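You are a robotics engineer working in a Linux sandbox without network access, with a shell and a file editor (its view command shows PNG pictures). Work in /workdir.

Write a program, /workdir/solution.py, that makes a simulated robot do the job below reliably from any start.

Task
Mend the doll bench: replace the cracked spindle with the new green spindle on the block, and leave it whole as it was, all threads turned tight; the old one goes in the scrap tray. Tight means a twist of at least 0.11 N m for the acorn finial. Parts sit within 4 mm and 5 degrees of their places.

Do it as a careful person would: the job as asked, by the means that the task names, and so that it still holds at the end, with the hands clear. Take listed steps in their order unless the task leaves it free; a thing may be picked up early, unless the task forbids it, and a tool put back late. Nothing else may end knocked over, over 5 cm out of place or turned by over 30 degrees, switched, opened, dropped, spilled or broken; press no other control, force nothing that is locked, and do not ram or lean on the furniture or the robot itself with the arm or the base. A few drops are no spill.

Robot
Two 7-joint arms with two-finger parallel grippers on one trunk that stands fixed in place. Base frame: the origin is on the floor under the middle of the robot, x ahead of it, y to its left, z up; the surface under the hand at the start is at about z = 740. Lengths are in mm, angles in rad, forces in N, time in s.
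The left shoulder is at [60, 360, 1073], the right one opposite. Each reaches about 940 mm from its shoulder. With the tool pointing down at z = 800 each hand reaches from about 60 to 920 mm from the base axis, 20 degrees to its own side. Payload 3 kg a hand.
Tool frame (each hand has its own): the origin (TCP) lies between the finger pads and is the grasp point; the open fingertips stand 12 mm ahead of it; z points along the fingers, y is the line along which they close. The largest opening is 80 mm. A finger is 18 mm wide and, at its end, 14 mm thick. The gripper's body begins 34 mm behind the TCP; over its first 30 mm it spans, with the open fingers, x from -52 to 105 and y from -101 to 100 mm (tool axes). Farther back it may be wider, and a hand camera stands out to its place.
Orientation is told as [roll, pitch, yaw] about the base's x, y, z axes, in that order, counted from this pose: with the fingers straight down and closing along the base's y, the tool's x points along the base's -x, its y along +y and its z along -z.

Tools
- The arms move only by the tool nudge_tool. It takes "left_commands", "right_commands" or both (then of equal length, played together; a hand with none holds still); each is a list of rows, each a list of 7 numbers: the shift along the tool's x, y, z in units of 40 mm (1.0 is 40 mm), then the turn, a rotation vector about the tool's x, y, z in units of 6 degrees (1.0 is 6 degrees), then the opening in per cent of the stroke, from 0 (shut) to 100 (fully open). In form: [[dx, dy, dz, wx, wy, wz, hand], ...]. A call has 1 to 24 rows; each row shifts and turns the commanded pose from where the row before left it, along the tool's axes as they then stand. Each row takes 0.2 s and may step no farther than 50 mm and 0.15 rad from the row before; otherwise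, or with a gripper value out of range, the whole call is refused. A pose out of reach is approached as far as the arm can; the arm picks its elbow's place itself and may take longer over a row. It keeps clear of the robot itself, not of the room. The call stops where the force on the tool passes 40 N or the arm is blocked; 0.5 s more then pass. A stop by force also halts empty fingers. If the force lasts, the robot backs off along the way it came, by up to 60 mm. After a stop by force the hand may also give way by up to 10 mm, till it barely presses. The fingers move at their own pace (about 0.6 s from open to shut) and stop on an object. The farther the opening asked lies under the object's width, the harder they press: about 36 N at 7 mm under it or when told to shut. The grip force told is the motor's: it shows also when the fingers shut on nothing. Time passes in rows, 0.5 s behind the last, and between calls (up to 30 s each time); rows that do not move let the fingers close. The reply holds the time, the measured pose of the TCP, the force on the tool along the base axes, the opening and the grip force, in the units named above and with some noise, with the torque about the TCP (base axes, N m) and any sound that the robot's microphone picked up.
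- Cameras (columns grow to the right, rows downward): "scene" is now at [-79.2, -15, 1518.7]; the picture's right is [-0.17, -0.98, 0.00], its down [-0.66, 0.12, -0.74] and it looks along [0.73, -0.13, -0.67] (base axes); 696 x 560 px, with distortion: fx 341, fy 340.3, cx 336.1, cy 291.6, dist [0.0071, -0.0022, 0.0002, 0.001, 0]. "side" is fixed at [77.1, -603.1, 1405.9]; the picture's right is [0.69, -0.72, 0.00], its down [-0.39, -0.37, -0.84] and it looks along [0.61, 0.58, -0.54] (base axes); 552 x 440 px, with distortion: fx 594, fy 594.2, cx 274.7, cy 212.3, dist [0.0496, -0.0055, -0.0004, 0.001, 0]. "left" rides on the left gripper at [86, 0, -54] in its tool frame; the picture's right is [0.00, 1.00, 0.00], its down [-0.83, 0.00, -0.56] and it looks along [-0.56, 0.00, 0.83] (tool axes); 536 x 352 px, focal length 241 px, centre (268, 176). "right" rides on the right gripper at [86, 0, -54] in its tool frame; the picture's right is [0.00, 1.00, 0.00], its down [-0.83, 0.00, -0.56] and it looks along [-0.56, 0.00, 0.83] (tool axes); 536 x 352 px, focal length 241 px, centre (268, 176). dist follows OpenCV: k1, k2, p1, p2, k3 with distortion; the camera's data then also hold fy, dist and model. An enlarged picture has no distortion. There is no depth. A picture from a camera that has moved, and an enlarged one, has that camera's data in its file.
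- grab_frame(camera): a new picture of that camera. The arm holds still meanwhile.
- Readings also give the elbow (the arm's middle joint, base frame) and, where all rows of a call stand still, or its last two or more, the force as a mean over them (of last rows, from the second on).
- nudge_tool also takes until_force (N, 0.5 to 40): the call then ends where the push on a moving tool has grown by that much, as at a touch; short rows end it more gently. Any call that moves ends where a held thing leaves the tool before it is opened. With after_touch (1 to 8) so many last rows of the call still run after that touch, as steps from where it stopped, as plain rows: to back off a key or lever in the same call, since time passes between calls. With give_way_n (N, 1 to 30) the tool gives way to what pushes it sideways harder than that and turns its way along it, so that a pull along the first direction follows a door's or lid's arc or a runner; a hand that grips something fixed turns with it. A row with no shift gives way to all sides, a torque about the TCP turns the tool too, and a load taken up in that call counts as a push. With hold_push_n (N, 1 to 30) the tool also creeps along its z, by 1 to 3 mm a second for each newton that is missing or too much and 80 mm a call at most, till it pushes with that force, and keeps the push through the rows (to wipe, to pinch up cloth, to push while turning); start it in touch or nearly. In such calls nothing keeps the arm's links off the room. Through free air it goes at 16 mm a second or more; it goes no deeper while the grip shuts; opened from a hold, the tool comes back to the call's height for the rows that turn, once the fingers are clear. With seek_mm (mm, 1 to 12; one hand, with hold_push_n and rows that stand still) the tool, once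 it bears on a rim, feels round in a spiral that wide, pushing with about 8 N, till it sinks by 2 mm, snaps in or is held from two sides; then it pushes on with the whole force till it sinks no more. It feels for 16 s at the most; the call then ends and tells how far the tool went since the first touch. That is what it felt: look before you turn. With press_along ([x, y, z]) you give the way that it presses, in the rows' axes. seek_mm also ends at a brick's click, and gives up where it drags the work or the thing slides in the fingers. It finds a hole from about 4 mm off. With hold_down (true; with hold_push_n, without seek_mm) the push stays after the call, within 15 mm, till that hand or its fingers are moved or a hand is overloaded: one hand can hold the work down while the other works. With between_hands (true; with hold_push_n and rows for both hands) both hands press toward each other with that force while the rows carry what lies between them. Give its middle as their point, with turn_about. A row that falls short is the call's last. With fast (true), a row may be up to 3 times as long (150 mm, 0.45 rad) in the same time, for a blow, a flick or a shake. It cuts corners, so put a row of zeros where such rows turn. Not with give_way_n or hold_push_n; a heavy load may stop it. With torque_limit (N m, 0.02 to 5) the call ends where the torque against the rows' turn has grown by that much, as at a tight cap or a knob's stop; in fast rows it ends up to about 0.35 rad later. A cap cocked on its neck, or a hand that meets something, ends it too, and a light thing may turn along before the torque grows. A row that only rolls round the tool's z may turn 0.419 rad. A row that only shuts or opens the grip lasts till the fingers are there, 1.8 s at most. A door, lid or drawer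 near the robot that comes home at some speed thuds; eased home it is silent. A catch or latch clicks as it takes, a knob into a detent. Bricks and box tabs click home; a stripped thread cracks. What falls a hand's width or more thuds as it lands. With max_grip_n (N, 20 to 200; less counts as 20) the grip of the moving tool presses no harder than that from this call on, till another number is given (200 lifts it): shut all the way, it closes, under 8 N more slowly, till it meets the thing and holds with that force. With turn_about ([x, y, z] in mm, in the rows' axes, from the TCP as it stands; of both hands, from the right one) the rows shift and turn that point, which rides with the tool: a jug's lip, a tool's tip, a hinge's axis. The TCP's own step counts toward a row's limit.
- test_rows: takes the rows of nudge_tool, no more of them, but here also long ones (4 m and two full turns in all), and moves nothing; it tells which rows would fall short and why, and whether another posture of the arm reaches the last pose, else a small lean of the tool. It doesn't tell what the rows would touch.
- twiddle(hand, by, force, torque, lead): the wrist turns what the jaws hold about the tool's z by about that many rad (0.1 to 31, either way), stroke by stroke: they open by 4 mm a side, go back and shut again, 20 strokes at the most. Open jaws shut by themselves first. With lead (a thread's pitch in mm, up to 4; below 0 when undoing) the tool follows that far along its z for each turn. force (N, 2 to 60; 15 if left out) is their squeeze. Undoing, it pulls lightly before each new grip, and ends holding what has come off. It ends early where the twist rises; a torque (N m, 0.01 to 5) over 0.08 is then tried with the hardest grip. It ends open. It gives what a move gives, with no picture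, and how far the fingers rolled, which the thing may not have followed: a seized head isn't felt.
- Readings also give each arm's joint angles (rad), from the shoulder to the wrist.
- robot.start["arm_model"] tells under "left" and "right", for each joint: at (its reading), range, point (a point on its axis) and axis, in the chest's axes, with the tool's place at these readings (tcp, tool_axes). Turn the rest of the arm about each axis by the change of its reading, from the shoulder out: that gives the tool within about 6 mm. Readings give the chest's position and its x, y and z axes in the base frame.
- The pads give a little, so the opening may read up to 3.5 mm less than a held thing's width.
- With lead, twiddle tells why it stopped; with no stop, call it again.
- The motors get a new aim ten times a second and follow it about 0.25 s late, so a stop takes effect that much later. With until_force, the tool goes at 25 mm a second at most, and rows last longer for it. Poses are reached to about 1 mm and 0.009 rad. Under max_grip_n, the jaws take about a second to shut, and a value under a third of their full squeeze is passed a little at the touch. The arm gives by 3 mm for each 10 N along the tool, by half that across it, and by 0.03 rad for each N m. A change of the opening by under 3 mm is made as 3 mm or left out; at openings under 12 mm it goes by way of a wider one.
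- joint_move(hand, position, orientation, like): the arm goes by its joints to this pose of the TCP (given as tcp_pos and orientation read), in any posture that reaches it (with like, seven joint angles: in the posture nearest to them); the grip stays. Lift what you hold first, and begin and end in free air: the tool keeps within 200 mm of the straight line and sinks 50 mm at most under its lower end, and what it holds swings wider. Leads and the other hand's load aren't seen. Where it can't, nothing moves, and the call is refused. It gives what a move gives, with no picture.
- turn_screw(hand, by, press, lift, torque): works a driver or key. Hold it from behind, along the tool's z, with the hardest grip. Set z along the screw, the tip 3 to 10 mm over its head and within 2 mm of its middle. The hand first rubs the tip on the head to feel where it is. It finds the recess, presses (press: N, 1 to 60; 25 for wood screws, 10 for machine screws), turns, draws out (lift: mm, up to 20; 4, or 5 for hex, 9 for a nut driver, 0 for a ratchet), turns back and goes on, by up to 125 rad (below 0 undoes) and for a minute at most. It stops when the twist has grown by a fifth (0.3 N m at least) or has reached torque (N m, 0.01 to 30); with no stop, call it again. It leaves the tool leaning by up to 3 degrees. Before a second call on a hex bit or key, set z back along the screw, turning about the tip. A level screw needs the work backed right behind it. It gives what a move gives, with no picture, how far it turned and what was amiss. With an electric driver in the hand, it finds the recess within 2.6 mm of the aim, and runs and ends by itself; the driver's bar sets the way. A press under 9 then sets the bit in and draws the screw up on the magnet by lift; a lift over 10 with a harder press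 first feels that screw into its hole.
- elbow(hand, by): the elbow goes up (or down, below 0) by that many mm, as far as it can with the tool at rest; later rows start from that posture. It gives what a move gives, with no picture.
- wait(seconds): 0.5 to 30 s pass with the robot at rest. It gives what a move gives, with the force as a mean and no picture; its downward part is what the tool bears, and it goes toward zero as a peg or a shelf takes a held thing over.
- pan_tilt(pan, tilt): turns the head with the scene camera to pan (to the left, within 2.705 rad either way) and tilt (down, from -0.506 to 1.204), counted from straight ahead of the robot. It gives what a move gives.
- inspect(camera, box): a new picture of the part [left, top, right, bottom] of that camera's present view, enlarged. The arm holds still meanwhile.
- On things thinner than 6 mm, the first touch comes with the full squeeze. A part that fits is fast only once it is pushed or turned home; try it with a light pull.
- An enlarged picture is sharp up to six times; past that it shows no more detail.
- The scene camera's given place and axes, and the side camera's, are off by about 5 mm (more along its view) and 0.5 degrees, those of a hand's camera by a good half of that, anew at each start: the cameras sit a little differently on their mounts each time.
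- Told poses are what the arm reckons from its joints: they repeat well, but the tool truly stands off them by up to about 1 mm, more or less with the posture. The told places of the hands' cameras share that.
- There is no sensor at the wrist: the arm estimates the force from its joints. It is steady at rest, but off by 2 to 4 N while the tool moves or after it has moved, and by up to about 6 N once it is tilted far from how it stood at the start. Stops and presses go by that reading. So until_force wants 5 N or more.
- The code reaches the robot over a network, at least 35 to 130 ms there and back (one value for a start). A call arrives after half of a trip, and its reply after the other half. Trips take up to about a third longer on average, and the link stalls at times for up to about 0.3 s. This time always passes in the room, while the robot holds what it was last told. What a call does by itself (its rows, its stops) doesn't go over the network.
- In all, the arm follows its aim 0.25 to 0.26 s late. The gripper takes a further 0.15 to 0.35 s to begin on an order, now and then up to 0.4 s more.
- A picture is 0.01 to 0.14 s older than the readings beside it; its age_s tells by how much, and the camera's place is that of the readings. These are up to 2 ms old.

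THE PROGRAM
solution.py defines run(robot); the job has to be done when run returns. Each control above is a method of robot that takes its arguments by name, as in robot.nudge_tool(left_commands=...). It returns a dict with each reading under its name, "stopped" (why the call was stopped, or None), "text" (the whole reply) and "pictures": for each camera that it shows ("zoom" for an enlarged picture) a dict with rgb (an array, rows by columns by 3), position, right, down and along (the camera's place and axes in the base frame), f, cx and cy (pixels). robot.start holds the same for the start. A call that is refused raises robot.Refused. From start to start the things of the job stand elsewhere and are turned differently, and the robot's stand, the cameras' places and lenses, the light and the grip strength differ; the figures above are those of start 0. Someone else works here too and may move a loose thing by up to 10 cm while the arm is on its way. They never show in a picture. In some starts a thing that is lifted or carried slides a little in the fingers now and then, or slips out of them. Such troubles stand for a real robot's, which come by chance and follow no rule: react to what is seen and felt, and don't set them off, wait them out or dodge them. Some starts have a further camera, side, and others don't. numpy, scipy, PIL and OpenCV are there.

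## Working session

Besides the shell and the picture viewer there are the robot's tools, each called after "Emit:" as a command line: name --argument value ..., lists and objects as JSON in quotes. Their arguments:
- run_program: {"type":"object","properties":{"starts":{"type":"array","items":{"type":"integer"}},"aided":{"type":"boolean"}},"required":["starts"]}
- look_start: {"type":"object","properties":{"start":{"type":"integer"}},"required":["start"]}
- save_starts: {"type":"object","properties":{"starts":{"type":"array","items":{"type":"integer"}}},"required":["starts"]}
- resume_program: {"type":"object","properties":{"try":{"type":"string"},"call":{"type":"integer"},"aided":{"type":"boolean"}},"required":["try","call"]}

Start 0 reads:
time_s: 0.0
left_tcp_pos: [578.3, 174.4, 1145.3]
left_orientation: [0.0, 0.0, -0.002]
left_wrist_force: [0.0, 0.0, 0.0]
left_wrist_torque: [0.0, 0.0, 0.0]
left_gripper_width: 80.1
left_finger_force: 0.1
left_joint angles: [0.251, -0.033, 0.091, 1.916, 0.003, 1.26, 0.34]
left_elbow: [126.8, 334.9, 1392.1]
right_tcp_pos: [460.4, -318.8, 1166.4]
right_orientation: [0.0, 0.0, 0.0]
right_wrist_force: [0.1, 0.1, 0.0]
right_wrist_torque: [-0.01, 0.0, 0.0]
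right_gripper_width: 80.1
right_finger_force: 0.0
right_joint angles: [0.012, -0.497, 0.075, 2.321, 0.037, 1.318, 0.07]
right_elbow: [-18.9, -355.0, 1390.1]
chest position: [-0.1, -0.0, 1073.2]
chest axes: [[1.0, 0.0, 0.0], [0.0, 1.0, 0.0], [0.0, 0.0, 1.0]]
head pan, tilt: [-0.175, 0.737]
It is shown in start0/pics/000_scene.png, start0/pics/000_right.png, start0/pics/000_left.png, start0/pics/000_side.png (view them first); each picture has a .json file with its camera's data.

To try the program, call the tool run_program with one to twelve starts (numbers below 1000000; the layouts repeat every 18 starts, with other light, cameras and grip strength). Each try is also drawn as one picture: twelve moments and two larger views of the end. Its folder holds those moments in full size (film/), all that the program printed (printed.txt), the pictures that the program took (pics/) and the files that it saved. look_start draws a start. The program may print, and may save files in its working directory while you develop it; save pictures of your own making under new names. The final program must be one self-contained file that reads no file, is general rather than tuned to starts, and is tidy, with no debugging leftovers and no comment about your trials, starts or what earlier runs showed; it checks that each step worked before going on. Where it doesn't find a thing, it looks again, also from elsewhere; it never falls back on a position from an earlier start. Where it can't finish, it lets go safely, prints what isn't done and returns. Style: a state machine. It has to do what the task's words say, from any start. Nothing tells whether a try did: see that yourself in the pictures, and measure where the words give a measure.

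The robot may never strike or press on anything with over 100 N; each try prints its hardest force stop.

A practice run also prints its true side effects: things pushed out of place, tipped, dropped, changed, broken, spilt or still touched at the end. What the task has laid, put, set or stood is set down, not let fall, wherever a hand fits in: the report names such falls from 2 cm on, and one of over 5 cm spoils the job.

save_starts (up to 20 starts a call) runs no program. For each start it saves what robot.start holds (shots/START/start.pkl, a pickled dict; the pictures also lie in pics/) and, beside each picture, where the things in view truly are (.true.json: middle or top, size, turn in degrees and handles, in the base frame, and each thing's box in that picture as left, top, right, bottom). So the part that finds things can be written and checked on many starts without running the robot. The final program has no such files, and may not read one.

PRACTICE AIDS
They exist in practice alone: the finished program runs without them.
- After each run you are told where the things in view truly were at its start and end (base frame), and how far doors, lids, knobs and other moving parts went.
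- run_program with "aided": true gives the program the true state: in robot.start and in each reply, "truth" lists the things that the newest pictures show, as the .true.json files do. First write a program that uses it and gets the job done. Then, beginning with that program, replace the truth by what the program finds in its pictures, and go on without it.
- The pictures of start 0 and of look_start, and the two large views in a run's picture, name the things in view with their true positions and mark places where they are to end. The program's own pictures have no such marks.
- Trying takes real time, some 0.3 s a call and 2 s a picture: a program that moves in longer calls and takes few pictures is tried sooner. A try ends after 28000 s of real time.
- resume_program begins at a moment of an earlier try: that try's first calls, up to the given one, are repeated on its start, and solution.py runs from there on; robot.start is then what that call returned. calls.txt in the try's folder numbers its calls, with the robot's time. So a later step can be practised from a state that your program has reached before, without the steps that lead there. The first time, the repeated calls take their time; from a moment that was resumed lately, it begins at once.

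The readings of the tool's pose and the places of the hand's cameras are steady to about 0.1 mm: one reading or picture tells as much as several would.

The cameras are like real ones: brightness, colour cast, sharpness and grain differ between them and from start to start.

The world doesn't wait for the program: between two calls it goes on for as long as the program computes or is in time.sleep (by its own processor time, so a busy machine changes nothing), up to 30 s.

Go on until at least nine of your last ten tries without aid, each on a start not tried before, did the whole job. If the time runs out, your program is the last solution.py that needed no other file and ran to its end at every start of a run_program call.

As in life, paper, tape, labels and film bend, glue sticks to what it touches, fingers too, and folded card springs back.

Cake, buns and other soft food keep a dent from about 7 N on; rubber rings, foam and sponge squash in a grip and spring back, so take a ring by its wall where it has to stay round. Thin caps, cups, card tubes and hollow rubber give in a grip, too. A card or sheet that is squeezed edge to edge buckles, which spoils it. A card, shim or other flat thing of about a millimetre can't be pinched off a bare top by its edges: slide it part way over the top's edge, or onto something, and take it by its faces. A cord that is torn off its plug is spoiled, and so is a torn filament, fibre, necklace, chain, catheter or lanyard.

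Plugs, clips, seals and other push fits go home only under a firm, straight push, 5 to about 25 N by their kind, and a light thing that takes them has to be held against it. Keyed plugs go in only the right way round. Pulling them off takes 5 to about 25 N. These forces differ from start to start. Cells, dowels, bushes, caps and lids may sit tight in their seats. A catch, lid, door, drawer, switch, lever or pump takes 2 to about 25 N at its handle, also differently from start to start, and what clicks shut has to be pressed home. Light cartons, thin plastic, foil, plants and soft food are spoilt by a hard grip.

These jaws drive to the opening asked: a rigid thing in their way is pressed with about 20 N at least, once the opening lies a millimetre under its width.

```bash
cd /workdir; ls -laR . | head -50; cat start0/pics/*.json; nproc; free -g; python3 -V
```

```text
.:
total 16
drwxr-xr-x  4 agent agent 4096 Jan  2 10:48 .
drwxr-xr-x 22 root  root  4096 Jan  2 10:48 ..
drwxr-xr-x  2 agent agent 4096 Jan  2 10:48 pics
drwxr-xr-x  3 agent agent 4096 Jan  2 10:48 start0

./pics:
total 8
drwxr-xr-x 2 agent agent 4096 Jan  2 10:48 .
drwxr-xr-x 4 agent agent 4096 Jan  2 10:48 ..

./start0:
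total 12
drwxr-xr-x 3 agent agent 4096 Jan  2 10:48 .
drwxr-xr-x 4 agent agent 4096 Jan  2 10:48 ..
drwxr-xr-x 2 agent agent 4096 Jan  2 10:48 pics

./start0/pics:
total 1396
drwxr-xr-x 2 agent agent   4096 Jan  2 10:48 .
drwxr-xr-x 3 agent agent   4096 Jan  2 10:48 ..
-rw-r--r-- 1 agent agent    194 Jan  1  1970 000_left.json
-rw-r--r-- 1 agent agent 293228 Jan  1  1970 000_left.png
-rw-r--r-- 1 agent agent    195 Jan  1  1970 000_right.json
-rw-r--r-- 1 agent agent 240874 Jan  1  1970 000_right.png
-rw-r--r-- 1 agent agent    272 Jan  1  1970 000_scene.json
-rw-r--r-- 1 agent agent 520631 Jan  1  1970 000_scene.png
-rw-r--r-- 1 agent agent    271 Jan  1  1970 000_side.json
-rw-r--r-- 1 agent agent 341310 Jan  1  1970 000_side.png
{"position": [492.6, 174.5, 1198.7], "right": [0.0014, 1.0, -0.0003], "down": [0.8274, -0.001, 0.5616], "along": [0.5616, -0.0011, -0.8274], "f": 241.3, "cx": 268.0, "cy": 176.0, "age_s": 0.043}{"position": [373.5, -319.0, 1219.4], "right": [0.0007, 1.0, -0.0017], "down": [0.8272, 0.0004, 0.5619], "along": [0.5619, -0.0018, -0.8272], "f": 241.3, "cx": 268.0, "cy": 176.0, "age_s": 0.033}{"position": [-79.2, -15.0, 1518.7], "right": [-0.1741, -0.9847, 0.0], "down": [-0.6609, 0.1169, -0.7413], "along": [0.73, -0.1291, -0.6712], "f": 341.0, "cx": 336.1, "cy": 291.6, "fy": 340.3, "dist": [0.0071, -0.0022, 0.0002, 0.001, 0], "model": "radial", "age_s": 0.039}{"position": [77.1, -603.1, 1405.9], "right": [0.6889, -0.7249, 0.0], "down": [-0.3915, -0.372, -0.8416], "along": [0.6101, 0.5798, -0.54], "f": 594.0, "cx": 274.7, "cy": 212.3, "fy": 594.2, "dist": [0.0496, -0.0055, -0.0004, 0.001, 0], "model": "radial", "age_s": 0.037}2
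               total        used        free      shared  buff/cache   available
Mem:               3           0           3           0           0           3
Swap:              0           0           0
Python 3.13.15
```

View /workdir/start0/pics/000_scene.png

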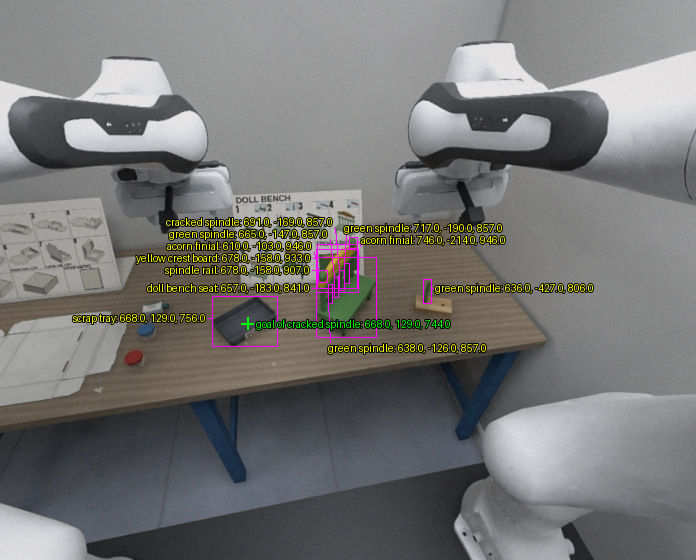

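View /workdir/start0/pics/000_right.png

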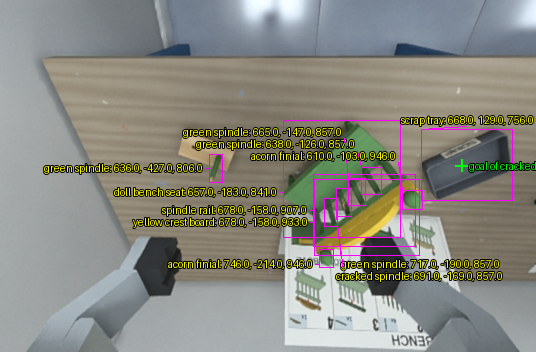

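View /workdir/start0/pics/000_left.png

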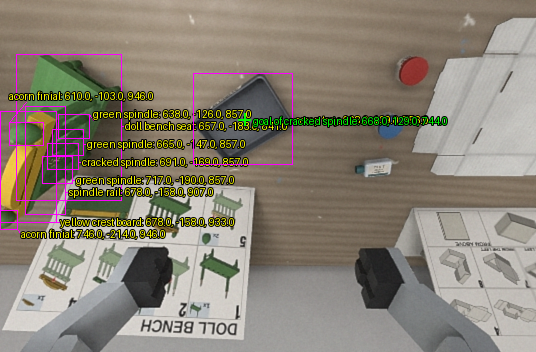

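View /workdir/start0/pics/000_side.png

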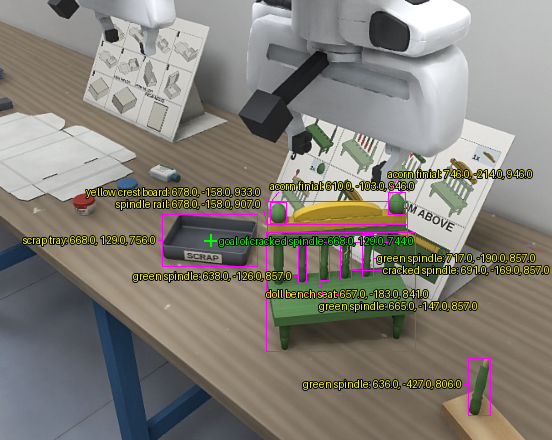

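Emit:
save_starts --starts '[0,1,2,3,4,5,6,7,8,9,10,11,12,13,14,15,16,17]'

```text
shots/0: start.pkl, pics/000_scene.true.json, pics/000_right.true.json, pics/000_left.true.json, pics/000_side.true.json
shots/1: start.pkl, pics/000_scene.true.json, pics/000_right.true.json, pics/000_left.true.json, pics/000_side.true.json
shots/2: start.pkl, pics/000_scene.true.json, pics/000_right.true.json, pics/000_left.true.json, pics/000_side.true.json
shots/3: start.pkl, pics/000_scene.true.json, pics/000_right.true.json, pics/000_left.true.json, pics/000_side.true.json
shots/4: start.pkl, pics/000_scene.true.json, pics/000_right.true.json, pics/000_left.true.json, pics/000_side.true.json
shots/5: start.pkl, pics/000_scene.true.json, pics/000_right.true.json, pics/000_left.true.json, pics/000_side.true.json
shots/6: start.pkl, pics/000_scene.true.json, pics/000_right.true.json, pics/000_left.true.json, pics/000_side.true.json
shots/7: start.pkl, pics/000_scene.true.json, pics/000_right.true.json, pics/000_left.true.json, pics/000_side.true.json
shots/8: start.pkl, pics/000_scene.true.json, pics/000_right.true.json, pics/000_left.true.json, pics/000_side.true.json
shots/9: start.pkl, pics/000_scene.true.json, pics/000_right.true.json, pics/000_left.true.json, pics/000_side.true.json
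shots/10: start.pkl, pics/000_scene.true.json, pics/000_right.true.json, pics/000_left.true.json, pics/000_side.true.json
shots/11: start.pkl, pics/000_scene.true.json, pics/000_right.true.json, pics/000_left.true.json, pics/000_side.true.json
shots/12: start.pkl, pics/000_scene.true.json, pics/000_right.true.json, pics/000_left.true.json, pics/000_side.true.json
shots/13: start.pkl, pics/000_scene.true.json, pics/000_right.true.json, pics/000_left.true.json, pics/000_side.true.json
shots/14: start.pkl, pics/000_scene.true.json, pics/000_right.true.json, pics/000_left.true.json, pics/000_side.true.json
shots/15: start.pkl, pics/000_scene.true.json, pics/000_right.true.json, pics/000_left.true.json, pics/000_side.true.json
shots/16: start.pkl, pics/000_scene.true.json, pics/000_right.true.json, pics/000_left.true.json, pics/000_side.true.json
shots/17: start.pkl, pics/000_scene.true.json, pics/000_right.true.json, pics/000_left.true.json, pics/000_side.true.json
```

```bash
cd /workdir; ls -R shots/0; cat shots/0/pics/000_scene.true.json; python3 -c "
import pickle
s=pickle.load(open('shots/0/start.pkl','rb'))
for k,v in s.items():
    if k!='pictures': print(k,v)
for k,v in s['pictures'].items(): print(k,{a:(b if a!='rgb' else b.shape) for a,b in v.items()})
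"; pip list 2>/dev/null
```

```text
shots/0:
pics
start.pkl

shots/0/pics:
000_left.json
000_left.png
000_left.true.json
000_right.json
000_right.png
000_right.true.json
000_scene.json
000_scene.png
000_scene.true.json
000_side.json
000_side.png
000_side.true.json
{"time_s": 0.0, "things": [{"name": "doll bench seat", "centre": [657.0, -183.0, 841.0], "size": [210.0, 95.0, 201.0], "yaw": -39.0, "tilt": 0, "foot_top_z": [740.0, 941.0], "box": [316, 257, 376, 337]}, {"name": "green spindle", "centre": [638.0, -126.0, 857.0], "size": [14.0, 14.0, 108.0], "yaw": -39.0, "tilt": 0, "foot_top_z": [803.0, 911.0], "box": [328, 284, 332, 303]}, {"name": "green spindle", "centre": [665.0, -147.0, 857.0], "size": [14.0, 14.0, 108.0], "yaw": -39.0, "tilt": 0, "foot_top_z": [803.0, 911.0], "box": [334, 277, 338, 297]}, {"name": "green spindle", "centre": [636.0, -427.0, 806.0], "size": [14.0, 14.0, 108.0], "yaw": -113.0, "tilt": 0, "foot_top_z": [752.0, 860.0], "box": [423, 279, 431, 303]}, {"name": "green spindle", "centre": [717.0, -190.0, 857.0], "size": [14.0, 14.0, 108.0], "yaw": -39.0, "tilt": 0, "foot_top_z": [803.0, 911.0], "box": [344, 263, 349, 283]}, {"name": "spindle rail", "centre": [678.0, -158.0, 907.0], "size": [206.0, 22.0, 12.0], "yaw": -39.0, "tilt": 0, "foot_top_z": [901.0, 913.0], "box": [316, 249, 358, 292]}, {"name": "yellow crest board", "centre": [678.0, -158.0, 933.0], "size": [206.0, 18.0, 40.0], "yaw": -39.0, "tilt": 0, "foot_top_z": [913.0, 953.0], "box": [317, 244, 357, 288]}, {"name": "acorn finial", "centre": [610.0, -103.0, 946.0], "size": [24.0, 24.0, 31.0], "yaw": -39.0, "tilt": 0, "foot_top_z": [931.0, 962.0], "box": [318, 270, 327, 282]}, {"name": "acorn finial", "centre": [746.0, -214.0, 946.0], "size": [24.0, 24.0, 31.0], "yaw": -39.0, "tilt": 0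, "foot_top_z": [931.0, 962.0], "box": [349, 237, 357, 248]}, {"name": "cracked spindle", "centre": [691.0, -169.0, 857.0], "size": [14.0, 14.0, 108.0], "yaw": -39.0, "tilt": 0, "foot_top_z": [803.0, 911.0], "box": [339, 270, 344, 290]}, {"name": "doll scrap", "top": [668.0, 129.0, 744.0], "size": [154.0, 104.0], "yaw": -57.0}, {"name": "scrap tray", "centre": [668.0, 129.0, 756.0], "size": [160.0, 110.0, 32.0], "yaw": -57.0, "tilt": 0, "foot_top_z": [740.0, 772.0], "box": [212, 296, 277, 346]}]}stopped None
text time_s: 0.0
left_tcp_pos: [578.3, 174.4, 1145.3]
left_orientation: [0.0, 0.0, -0.002]
left_wrist_force: [0.0, 0.0, 0.0]
left_wrist_torque: [0.0, 0.0, 0.0]
left_gripper_width: 80.1
left_finger_force: 0.1
left_joint angles: [0.251, -0.033, 0.091, 1.916, 0.003, 1.26, 0.34]
left_elbow: [126.8, 334.9, 1392.1]
right_tcp_pos: [460.4, -318.8, 1166.4]
right_orientation: [0.0, 0.0, 0.0]
right_wrist_force: [0.1, 0.1, 0.0]
right_wrist_torque: [-0.01, 0.0, 0.0]
right_gripper_width: 80.1
right_finger_force: 0.0
right_joint angles: [0.012, -0.497, 0.075, 2.321, 0.037, 1.318, 0.07]
right_elbow: [-18.9, -355.0, 1390.1]
chest position: [-0.1, -0.0, 1073.2]
chest axes: [[1.0, 0.0, 0.0], [0.0, 1.0, 0.0], [0.0, 0.0, 1.0]]
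head pan, tilt: [-0.175, 0.737]
time_s 0.0
left_tcp_pos [578.3, 174.4, 1145.3]
left_orientation [0.0, 0.0, -0.002]
left_wrist_force [0.0, 0.0, 0.0]
left_wrist_torque [0.0, 0.0, 0.0]
left_gripper_width 80.1
left_finger_force 0.1
left_joint angles [0.251, -0.033, 0.091, 1.916, 0.003, 1.26, 0.34]
left_elbow [126.8, 334.9, 1392.1]
right_tcp_pos [460.4, -318.8, 1166.4]
right_orientation [0.0, 0.0, 0.0]
right_wrist_force [0.1, 0.1, 0.0]
right_wrist_torque [-0.01, 0.0, 0.0]
right_gripper_width 80.1
right_finger_force 0.0
right_joint angles [0.012, -0.497, 0.075, 2.321, 0.037, 1.318, 0.07]
right_elbow [-18.9, -355.0, 1390.1]
chest position [-0.1, -0.0, 1073.2]
chest axes [[1.0, 0.0, 0.0], [0.0, 1.0, 0.0], [0.0, 0.0, 1.0]]
head pan, tilt [-0.175, 0.737]
arm_model {'left': {'at': [0.2515, -0.03386, 0.09093, 1.91655, 0.00279, 1.25926, 0.34034], 'range': [[-2.86234, 2.86234], [-1.72788, 1.72788], [-2.86234, 2.86234], [0.10472, 3.03687], [-2.86234, 2.86234], [-0.57596, 3.12414], [-3.64774, 2.07694]], 'point': [[60.0, 360.0, 0.0], [60.0, 360.0, 0.0], [49.6, 362.7, 315.8], [127.3, 335.0, 318.6], [495.4, 203.9, 279.3], [495.4, 203.9, 279.3], [578.3, 174.5, 172.2]], 'axis': [[0.0, 0.0, -1.0], [0.2489, 0.9685, 0.0], [0.0328, -0.0084, -0.9994], [0.3357, 0.942, 0.0031], [-0.8968, 0.3186, 0.3069], [0.3349, 0.9423, 0.0004], [0.0003, -0.0005, 1.0]], 'slides': [False, False, False, False, False, False, False], 'tcp': [578.3, 174.5, 72.2], 'tool_axes': [[-1.0, 0.0011, 0.0003], [0.0011, 1.0, 0.0005], [-0.0003, 0.0005, -1.0]]}, 'right': {'at': [0.01204, -0.49759, 0.07557, 2.32076, 0.03648, 1.3172, 0.06929], 'range': [[-2.86234, 2.86234], [-1.72788, 1.72788], [-2.86234, 2.86234], [0.10472, 3.03687], [-2.86234, 2.86234], [-0.57596, 3.12414], [-3.64774, 2.07694]], 'point': [[60.0, -360.0, 0.0], [60.0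, -360.0, 0.0], [-90.8, -361.8, 277.7], [-18.6, -354.7, 317.0], [372.7, -324.5, 300.5], [372.7, -324.5, 300.5], [460.5, -318.5, 193.5]], 'axis': [[0.0, 0.0, 1.0], [-0.012, 0.9999, 0.0], [-0.4772, -0.0057, 0.8788], [-0.0784, 0.9963, -0.036], [0.9657, 0.0669, -0.2507], [-0.0693, 0.9976, -0.0008], [0.0002, -0.0007, -1.0]], 'slides': [False, False, False, False, False, False, False], 'tcp': [460.5, -318.6, 93.5], 'tool_axes': [[-1.0, -0.0001, -0.0002], [-0.0001, 1.0, -0.0007], [0.0002, -0.0007, -1.0]]}}
scene {'position': array([ -79.2,  -15. , 1518.7]), 'right': array([-0.1741, -0.9847,  0.    ]), 'down': array([-0.6609,  0.1169, -0.7413]), 'along': array([ 0.73  , -0.1291, -0.6712]), 'f': 341.0, 'cx': 336.1, 'cy': 291.6, 'fy': 340.3, 'dist': array([ 0.0071, -0.0022,  0.0002,  0.001 ,  0.    ]), 'model': 'radial', 'age_s': 0.039, 'rgb': (560, 696, 3)}
right {'position': array([ 373.5, -319. , 1219.4]), 'right': array([ 7.0e-04,  1.0e+00, -1.7e-03]), 'down': array([8.272e-01, 4.000e-04, 5.619e-01]), 'along': array([ 0.5619, -0.0018, -0.8272]), 'f': 241.3, 'cx': 268.0, 'cy': 176.0, 'age_s': 0.033, 'rgb': (352, 536, 3)}
left {'position': array([ 492.6,  174.5, 1198.7]), 'right': array([ 1.4e-03,  1.0e+00, -3.0e-04]), 'down': array([ 0.8274, -0.001 ,  0.5616]), 'along': array([ 0.5616, -0.0011, -0.8274]), 'f': 241.3, 'cx': 268.0, 'cy': 176.0, 'age_s': 0.043, 'rgb': (352, 536, 3)}
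side {'position': array([  77.1, -603.1, 1405.9]), 'right': array([ 0.6889, -0.7249,  0.    ]), 'down': array([-0.3915, -0.372 , -0.8416]), 'along': array([ 0.6101,  0.5798, -0.54  ]), 'f': 594.0, 'cx': 274.7, 'cy': 212.3, 'fy': 594.2, 'dist': array([ 0.0496, -0.0055, -0.0004,  0.001 ,  0.    ]), 'model': 'radial', 'age_s': 0.037, 'rgb': (440, 552, 3)}
```

```bash
cd /workdir; cat > summ.py <<'E'
import pickle,json,glob,sys
for s in range(18):
    st=pickle.load(open(f'shots/{s}/start.pkl','rb'))
    th={}
    L=[]
    for f in sorted(glob.glob(f'shots/{s}/pics/*.true.json')):
        for t in json.load(open(f))['things']:
            k=(t['name'],tuple(t.get('centre',t.get('top'))))
            if k not in th: th[k]=t
    print('==',s,list(st['pictures']),st['left_tcp_pos'],st['right_tcp_pos'],st['head pan, tilt'],st['chest position'])
    for k,t in sorted(th.items()):
        if t['name']=='doll scrap': continue
        print('   ',t['name'],k[1],t['size'],t['yaw'])
E
python3 summ.py | awk '/==/ || /seat/ || /tray/ || /cracked/ || /green spindle.*, 8[0-2].\.0\)/ || /crest/'
python3 -c "
from PIL import Image
ims=[Image.open(f'shots/{s}/pics/000_scene.png') for s in range(18)]
for j in range(3):
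    W=Image.new('RGB',(696*3,560*2))
    for i in range(6): W.paste(ims[j*6+i],((i%3)*696,(i//3)*560))
    W.save(f'/tmp/m{j}.png')
"
```

```text
== 0 ['scene', 'right', 'left', 'side'] [578.3, 174.4, 1145.3] [460.4, -318.8, 1166.4] [-0.175, 0.737] [-0.1, -0.0, 1073.2]
    cracked spindle (691.0, -169.0, 857.0) [14.0, 14.0, 108.0] -39.0
    doll bench seat (657.0, -183.0, 841.0) [210.0, 95.0, 201.0] -39.0
    green spindle (636.0, -427.0, 806.0) [14.0, 14.0, 108.0] -113.0
    scrap tray (668.0, 129.0, 756.0) [160.0, 110.0, 32.0] -57.0
    yellow crest board (678.0, -158.0, 933.0) [206.0, 18.0, 40.0] -39.0
== 1 ['scene', 'right', 'left', 'side'] [485.2, 14.2, 1179.1] [430.3, -377.3, 1126.4] [-0.265, 0.775] [-0.0, 0.0, 1073.0]
    cracked spindle (604.0, -204.0, 857.0) [14.0, 14.0, 108.0] -81.0
    doll bench seat (570.0, -192.0, 841.0) [210.0, 95.0, 201.0] -81.0
    green spindle (658.0, -365.0, 806.0) [14.0, 14.0, 108.0] -80.0
    yellow crest board (602.0, -187.0, 933.0) [206.0, 18.0, 40.0] -81.0
== 2 ['scene', 'right', 'left', 'side'] [407.5, 49.6, 1108.7] [537.2, -326.1, 1137.1] [-0.133, 0.724] [0.1, 0.1, 1073.0]
    cracked spindle (701.0, -170.0, 857.0) [14.0, 14.0, 108.0] -53.0
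    doll bench seat (665.0, -176.0, 841.0) [210.0, 95.0, 201.0] -53.0
    green spindle (609.0, -466.0, 806.0) [14.0, 14.0, 108.0] -54.0
    scrap tray (657.0, 92.0, 756.0) [160.0, 110.0, 32.0] -79.0
    yellow crest board (691.0, -156.0, 933.0) [206.0, 18.0, 40.0] -53.0
== 3 ['scene', 'right', 'left', 'side'] [531.1, 244.8, 1162.6] [491.4, -227.7, 1208.3] [0.113, 0.749] [0.2, 0.1, 1073.1]
    cracked spindle (689.0, -67.0, 857.0) [14.0, 14.0, 108.0] -133.0
    doll bench seat (677.0, -32.0, 841.0) [210.0, 95.0, 201.0] -133.0
    green spindle (682.0, -189.0, 806.0) [14.0, 14.0, 108.0] -95.0
    scrap tray (691.0, 202.0, 756.0) [160.0, 110.0, 32.0] -129.0
    yellow crest board (700.0, -54.0, 933.0) [206.0, 18.0, 40.0] -133.0
== 4 ['scene', 'right', 'left', 'side'] [567.8, 112.6, 1179.7] [548.1, -355.0, 1142.1] [-0.244, 0.745] [-0.1, -0.1, 1073.0]
    cracked spindle (627.0, -111.0, 857.0) [14.0, 14.0, 108.0] -34.0
    doll bench seat (595.0, -128.0, 841.0) [210.0, 95.0, 201.0] -34.0
    green spindle (539.0, -293.0, 806.0) [14.0, 14.0, 108.0] -78.0
    scrap tray (571.0, 107.0, 756.0) [160.0, 110.0, 32.0] 154.0
    yellow crest board (613.0, -101.0, 933.0) [206.0, 18.0, 40.0] -34.0
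== 5 ['scene', 'right', 'left', 'side'] [485.2, 10.8, 1197.0] [430.9, -342.6, 1145.7] [-0.305, 0.759] [-0.0, -0.0, 1073.0]
    cracked spindle (654.0, -222.0, 857.0) [14.0, 14.0, 108.0] -71.0
    doll bench seat (617.0, -216.0, 841.0) [210.0, 95.0, 201.0] -71.0
    green spindle (737.0, -410.0, 806.0) [14.0, 14.0, 108.0] -95.0
    yellow crest board (648.0, -206.0, 933.0) [206.0, 18.0, 40.0] -71.0
== 6 ['scene', 'right', 'left', 'side'] [333.4, 42.7, 1165.1] [529.1, -423.5, 1126.0] [-0.255, 0.726] [0.1, 0.2, 1072.8]
    cracked spindle (681.0, -237.0, 857.0) [14.0, 14.0, 108.0] -39.0
    doll bench seat (648.0, -252.0, 841.0) [210.0, 95.0, 201.0] -39.0
    green spindle (698.0, -437.0, 806.0) [14.0, 14.0, 108.0] -51.0
    yellow crest board (668.0, -226.0, 933.0) [206.0, 18.0, 40.0] -39.0
== 7 ['scene', 'right', 'left', 'side'] [484.9, 11.3, 1122.5] [412.0, -426.3, 1140.8] [-0.236, 0.7] [0.0, 0.1, 1073.1]
    cracked spindle (723.0, -306.0, 857.0) [14.0, 14.0, 108.0] -151.0
    doll bench seat (722.0, -269.0, 841.0) [210.0, 95.0, 201.0] -151.0
    green spindle (748.0, -467.0, 806.0) [14.0, 14.0, 108.0] -119.0
    yellow crest board (738.0, -298.0, 933.0) [206.0, 18.0, 40.0] -151.0
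== 8 ['scene', 'right', 'left', 'side'] [333.6, 38.8, 1117.5] [450.9, -274.5, 1187.4] [-0.047, 0.709] [0.0, -0.1, 1072.8]
    cracked spindle (767.0, -224.0, 857.0) [14.0, 14.0, 108.0] -99.0
    doll bench seat (737.0, -203.0, 841.0) [210.0, 95.0, 201.0] -99.0
    green spindle (789.0, -402.0, 806.0) [14.0, 14.0, 108.0] -69.0
    yellow crest board (769.0, -208.0, 933.0) [206.0, 18.0, 40.0] -99.0
== 9 ['scene', 'right', 'left', 'side'] [653.7, 112.1, 1137.2] [499.5, -302.4, 1181.2] [-0.108, 0.801] [0.1, -0.1, 1073.1]
    cracked spindle (577.0, -141.0, 857.0) [14.0, 14.0, 108.0] -121.0
    doll bench seat (558.0, -110.0, 841.0) [210.0, 95.0, 201.0] -121.0
    green spindle (588.0, -417.0, 806.0) [14.0, 14.0, 108.0] -102.0
    scrap tray (625.0, 142.0, 756.0) [160.0, 110.0, 32.0] -80.0
    yellow crest board (586.0, -127.0, 933.0) [206.0, 18.0, 40.0] -121.0
== 10 ['scene', 'right', 'left', 'side'] [557.0, 99.8, 1169.8] [460.9, -285.0, 1177.8] [-0.056, 0.784] [0.1, 0.1, 1073.1]
    cracked spindle (619.0, -166.0, 857.0) [14.0, 14.0, 108.0] -117.0
    doll bench seat (597.0, -136.0, 841.0) [210.0, 95.0, 201.0] -117.0
    green spindle (509.0, -316.0, 806.0) [14.0, 14.0, 108.0] -69.0
    scrap tray (576.0, 98.0, 756.0) [160.0, 110.0, 32.0] -48.0
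    yellow crest board (626.0, -150.0, 933.0) [206.0, 18.0, 40.0] -117.0
== 11 ['scene', 'right', 'left', 'side'] [332.7, 39.6, 1132.2] [516.6, -421.9, 1110.7] [-0.005, 0.763] [0.0, -0.1, 1073.2]
    cracked spindle (689.0, -201.0, 857.0) [14.0, 14.0, 108.0] -28.0
    doll bench seat (659.0, -222.0, 841.0) [210.0, 95.0, 201.0] -28.0
    green spindle (814.0, -448.0, 806.0) [14.0, 14.0, 108.0] -86.0
    yellow crest board (674.0, -194.0, 933.0) [206.0, 18.0, 40.0] -28.0
== 12 ['scene', 'right', 'left', 'side'] [485.2, -7.7, 1114.4] [466.4, -496.0, 1206.1] [-0.284, 0.742] [0.1, 0.0, 1073.0]
    cracked spindle (707.0, -260.0, 857.0) [14.0, 14.0, 108.0] -94.0
    doll bench seat (676.0, -241.0, 841.0) [210.0, 95.0, 201.0] -94.0
    green spindle (669.0, -451.0, 806.0) [14.0, 14.0, 108.0] -113.0
    scrap tray (665.0, 1.0, 756.0) [160.0, 110.0, 32.0] -87.0
    yellow crest board (708.0, -243.0, 933.0) [206.0, 18.0, 40.0] -94.0
== 13 ['scene', 'right', 'left', 'side'] [493.6, 287.3, 1143.0] [640.3, -165.5, 1162.9] [0.101, 0.742] [0.1, -0.0, 1073.0]
    cracked spindle (721.0, 61.0, 857.0) [14.0, 14.0, 108.0] -82.0
    doll bench seat (687.0, 73.0, 841.0) [210.0, 95.0, 201.0] -82.0
    green spindle (600.0, -206.0, 806.0) [14.0, 14.0, 108.0] -80.0
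    yellow crest board (719.0, 77.0, 933.0) [206.0, 18.0, 40.0] -82.0
== 14 ['scene', 'right', 'left', 'side'] [672.0, 130.6, 1139.5] [594.2, -343.1, 1174.5] [-0.075, 0.853] [0.1, -0.1, 1073.0]
    cracked spindle (721.0, -203.0, 857.0) [14.0, 14.0, 108.0] -103.0
    doll bench seat (693.0, -179.0, 841.0) [210.0, 95.0, 201.0] -103.0
    green spindle (635.0, -367.0, 806.0) [14.0, 14.0, 108.0] -121.0
    scrap tray (644.0, 194.0, 756.0) [160.0, 110.0, 32.0] -114.0
    yellow crest board (725.0, -186.0, 933.0) [206.0, 18.0, 40.0] -103.0
== 15 ['scene', 'right', 'left', 'side'] [509.6, 122.6, 1141.4] [580.3, -228.0, 1125.5] [-0.103, 0.73] [0.2, 0.0, 1073.0]
    cracked spindle (738.0, -92.0, 857.0) [14.0, 14.0, 108.0] -131.0
    doll bench seat (725.0, -58.0, 841.0) [210.0, 95.0, 201.0] -131.0
    green spindle (626.0, -368.0, 806.0) [14.0, 14.0, 108.0] -107.0
    scrap tray (688.0, 216.0, 756.0) [160.0, 110.0, 32.0] -105.0
    yellow crest board (749.0, -79.0, 933.0) [206.0, 18.0, 40.0] -131.0
== 16 ['scene', 'right', 'left', 'side'] [334.7, 36.7, 1159.8] [491.0, -438.8, 1118.8] [-0.169, 0.75] [0.1, -0.0, 1073.0]
    cracked spindle (826.0, -270.0, 857.0) [14.0, 14.0, 108.0] -106.0
    doll bench seat (799.0, -245.0, 841.0) [210.0, 95.0, 201.0] -106.0
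    green spindle (524.0, -326.0, 806.0) [14.0, 14.0, 108.0] -94.0
    yellow crest board (831.0, -254.0, 933.0) [206.0, 18.0, 40.0] -106.0
== 17 ['scene', 'right', 'left', 'side'] [685.2, 131.1, 1112.8] [457.3, -346.5, 1114.3] [-0.152, 0.768] [-0.2, 0.0, 1072.9]
    cracked spindle (588.0, -178.0, 857.0) [14.0, 14.0, 108.0] -61.0
    doll bench seat (551.0, -179.0, 841.0) [210.0, 95.0, 201.0] -61.0
    green spindle (465.0, -377.0, 806.0) [14.0, 14.0, 108.0] -117.0
    scrap tray (572.0, 52.0, 756.0) [160.0, 110.0, 32.0] 128.0
    yellow crest board (580.0, -163.0, 933.0) [206.0, 18.0, 40.0] -61.0
```

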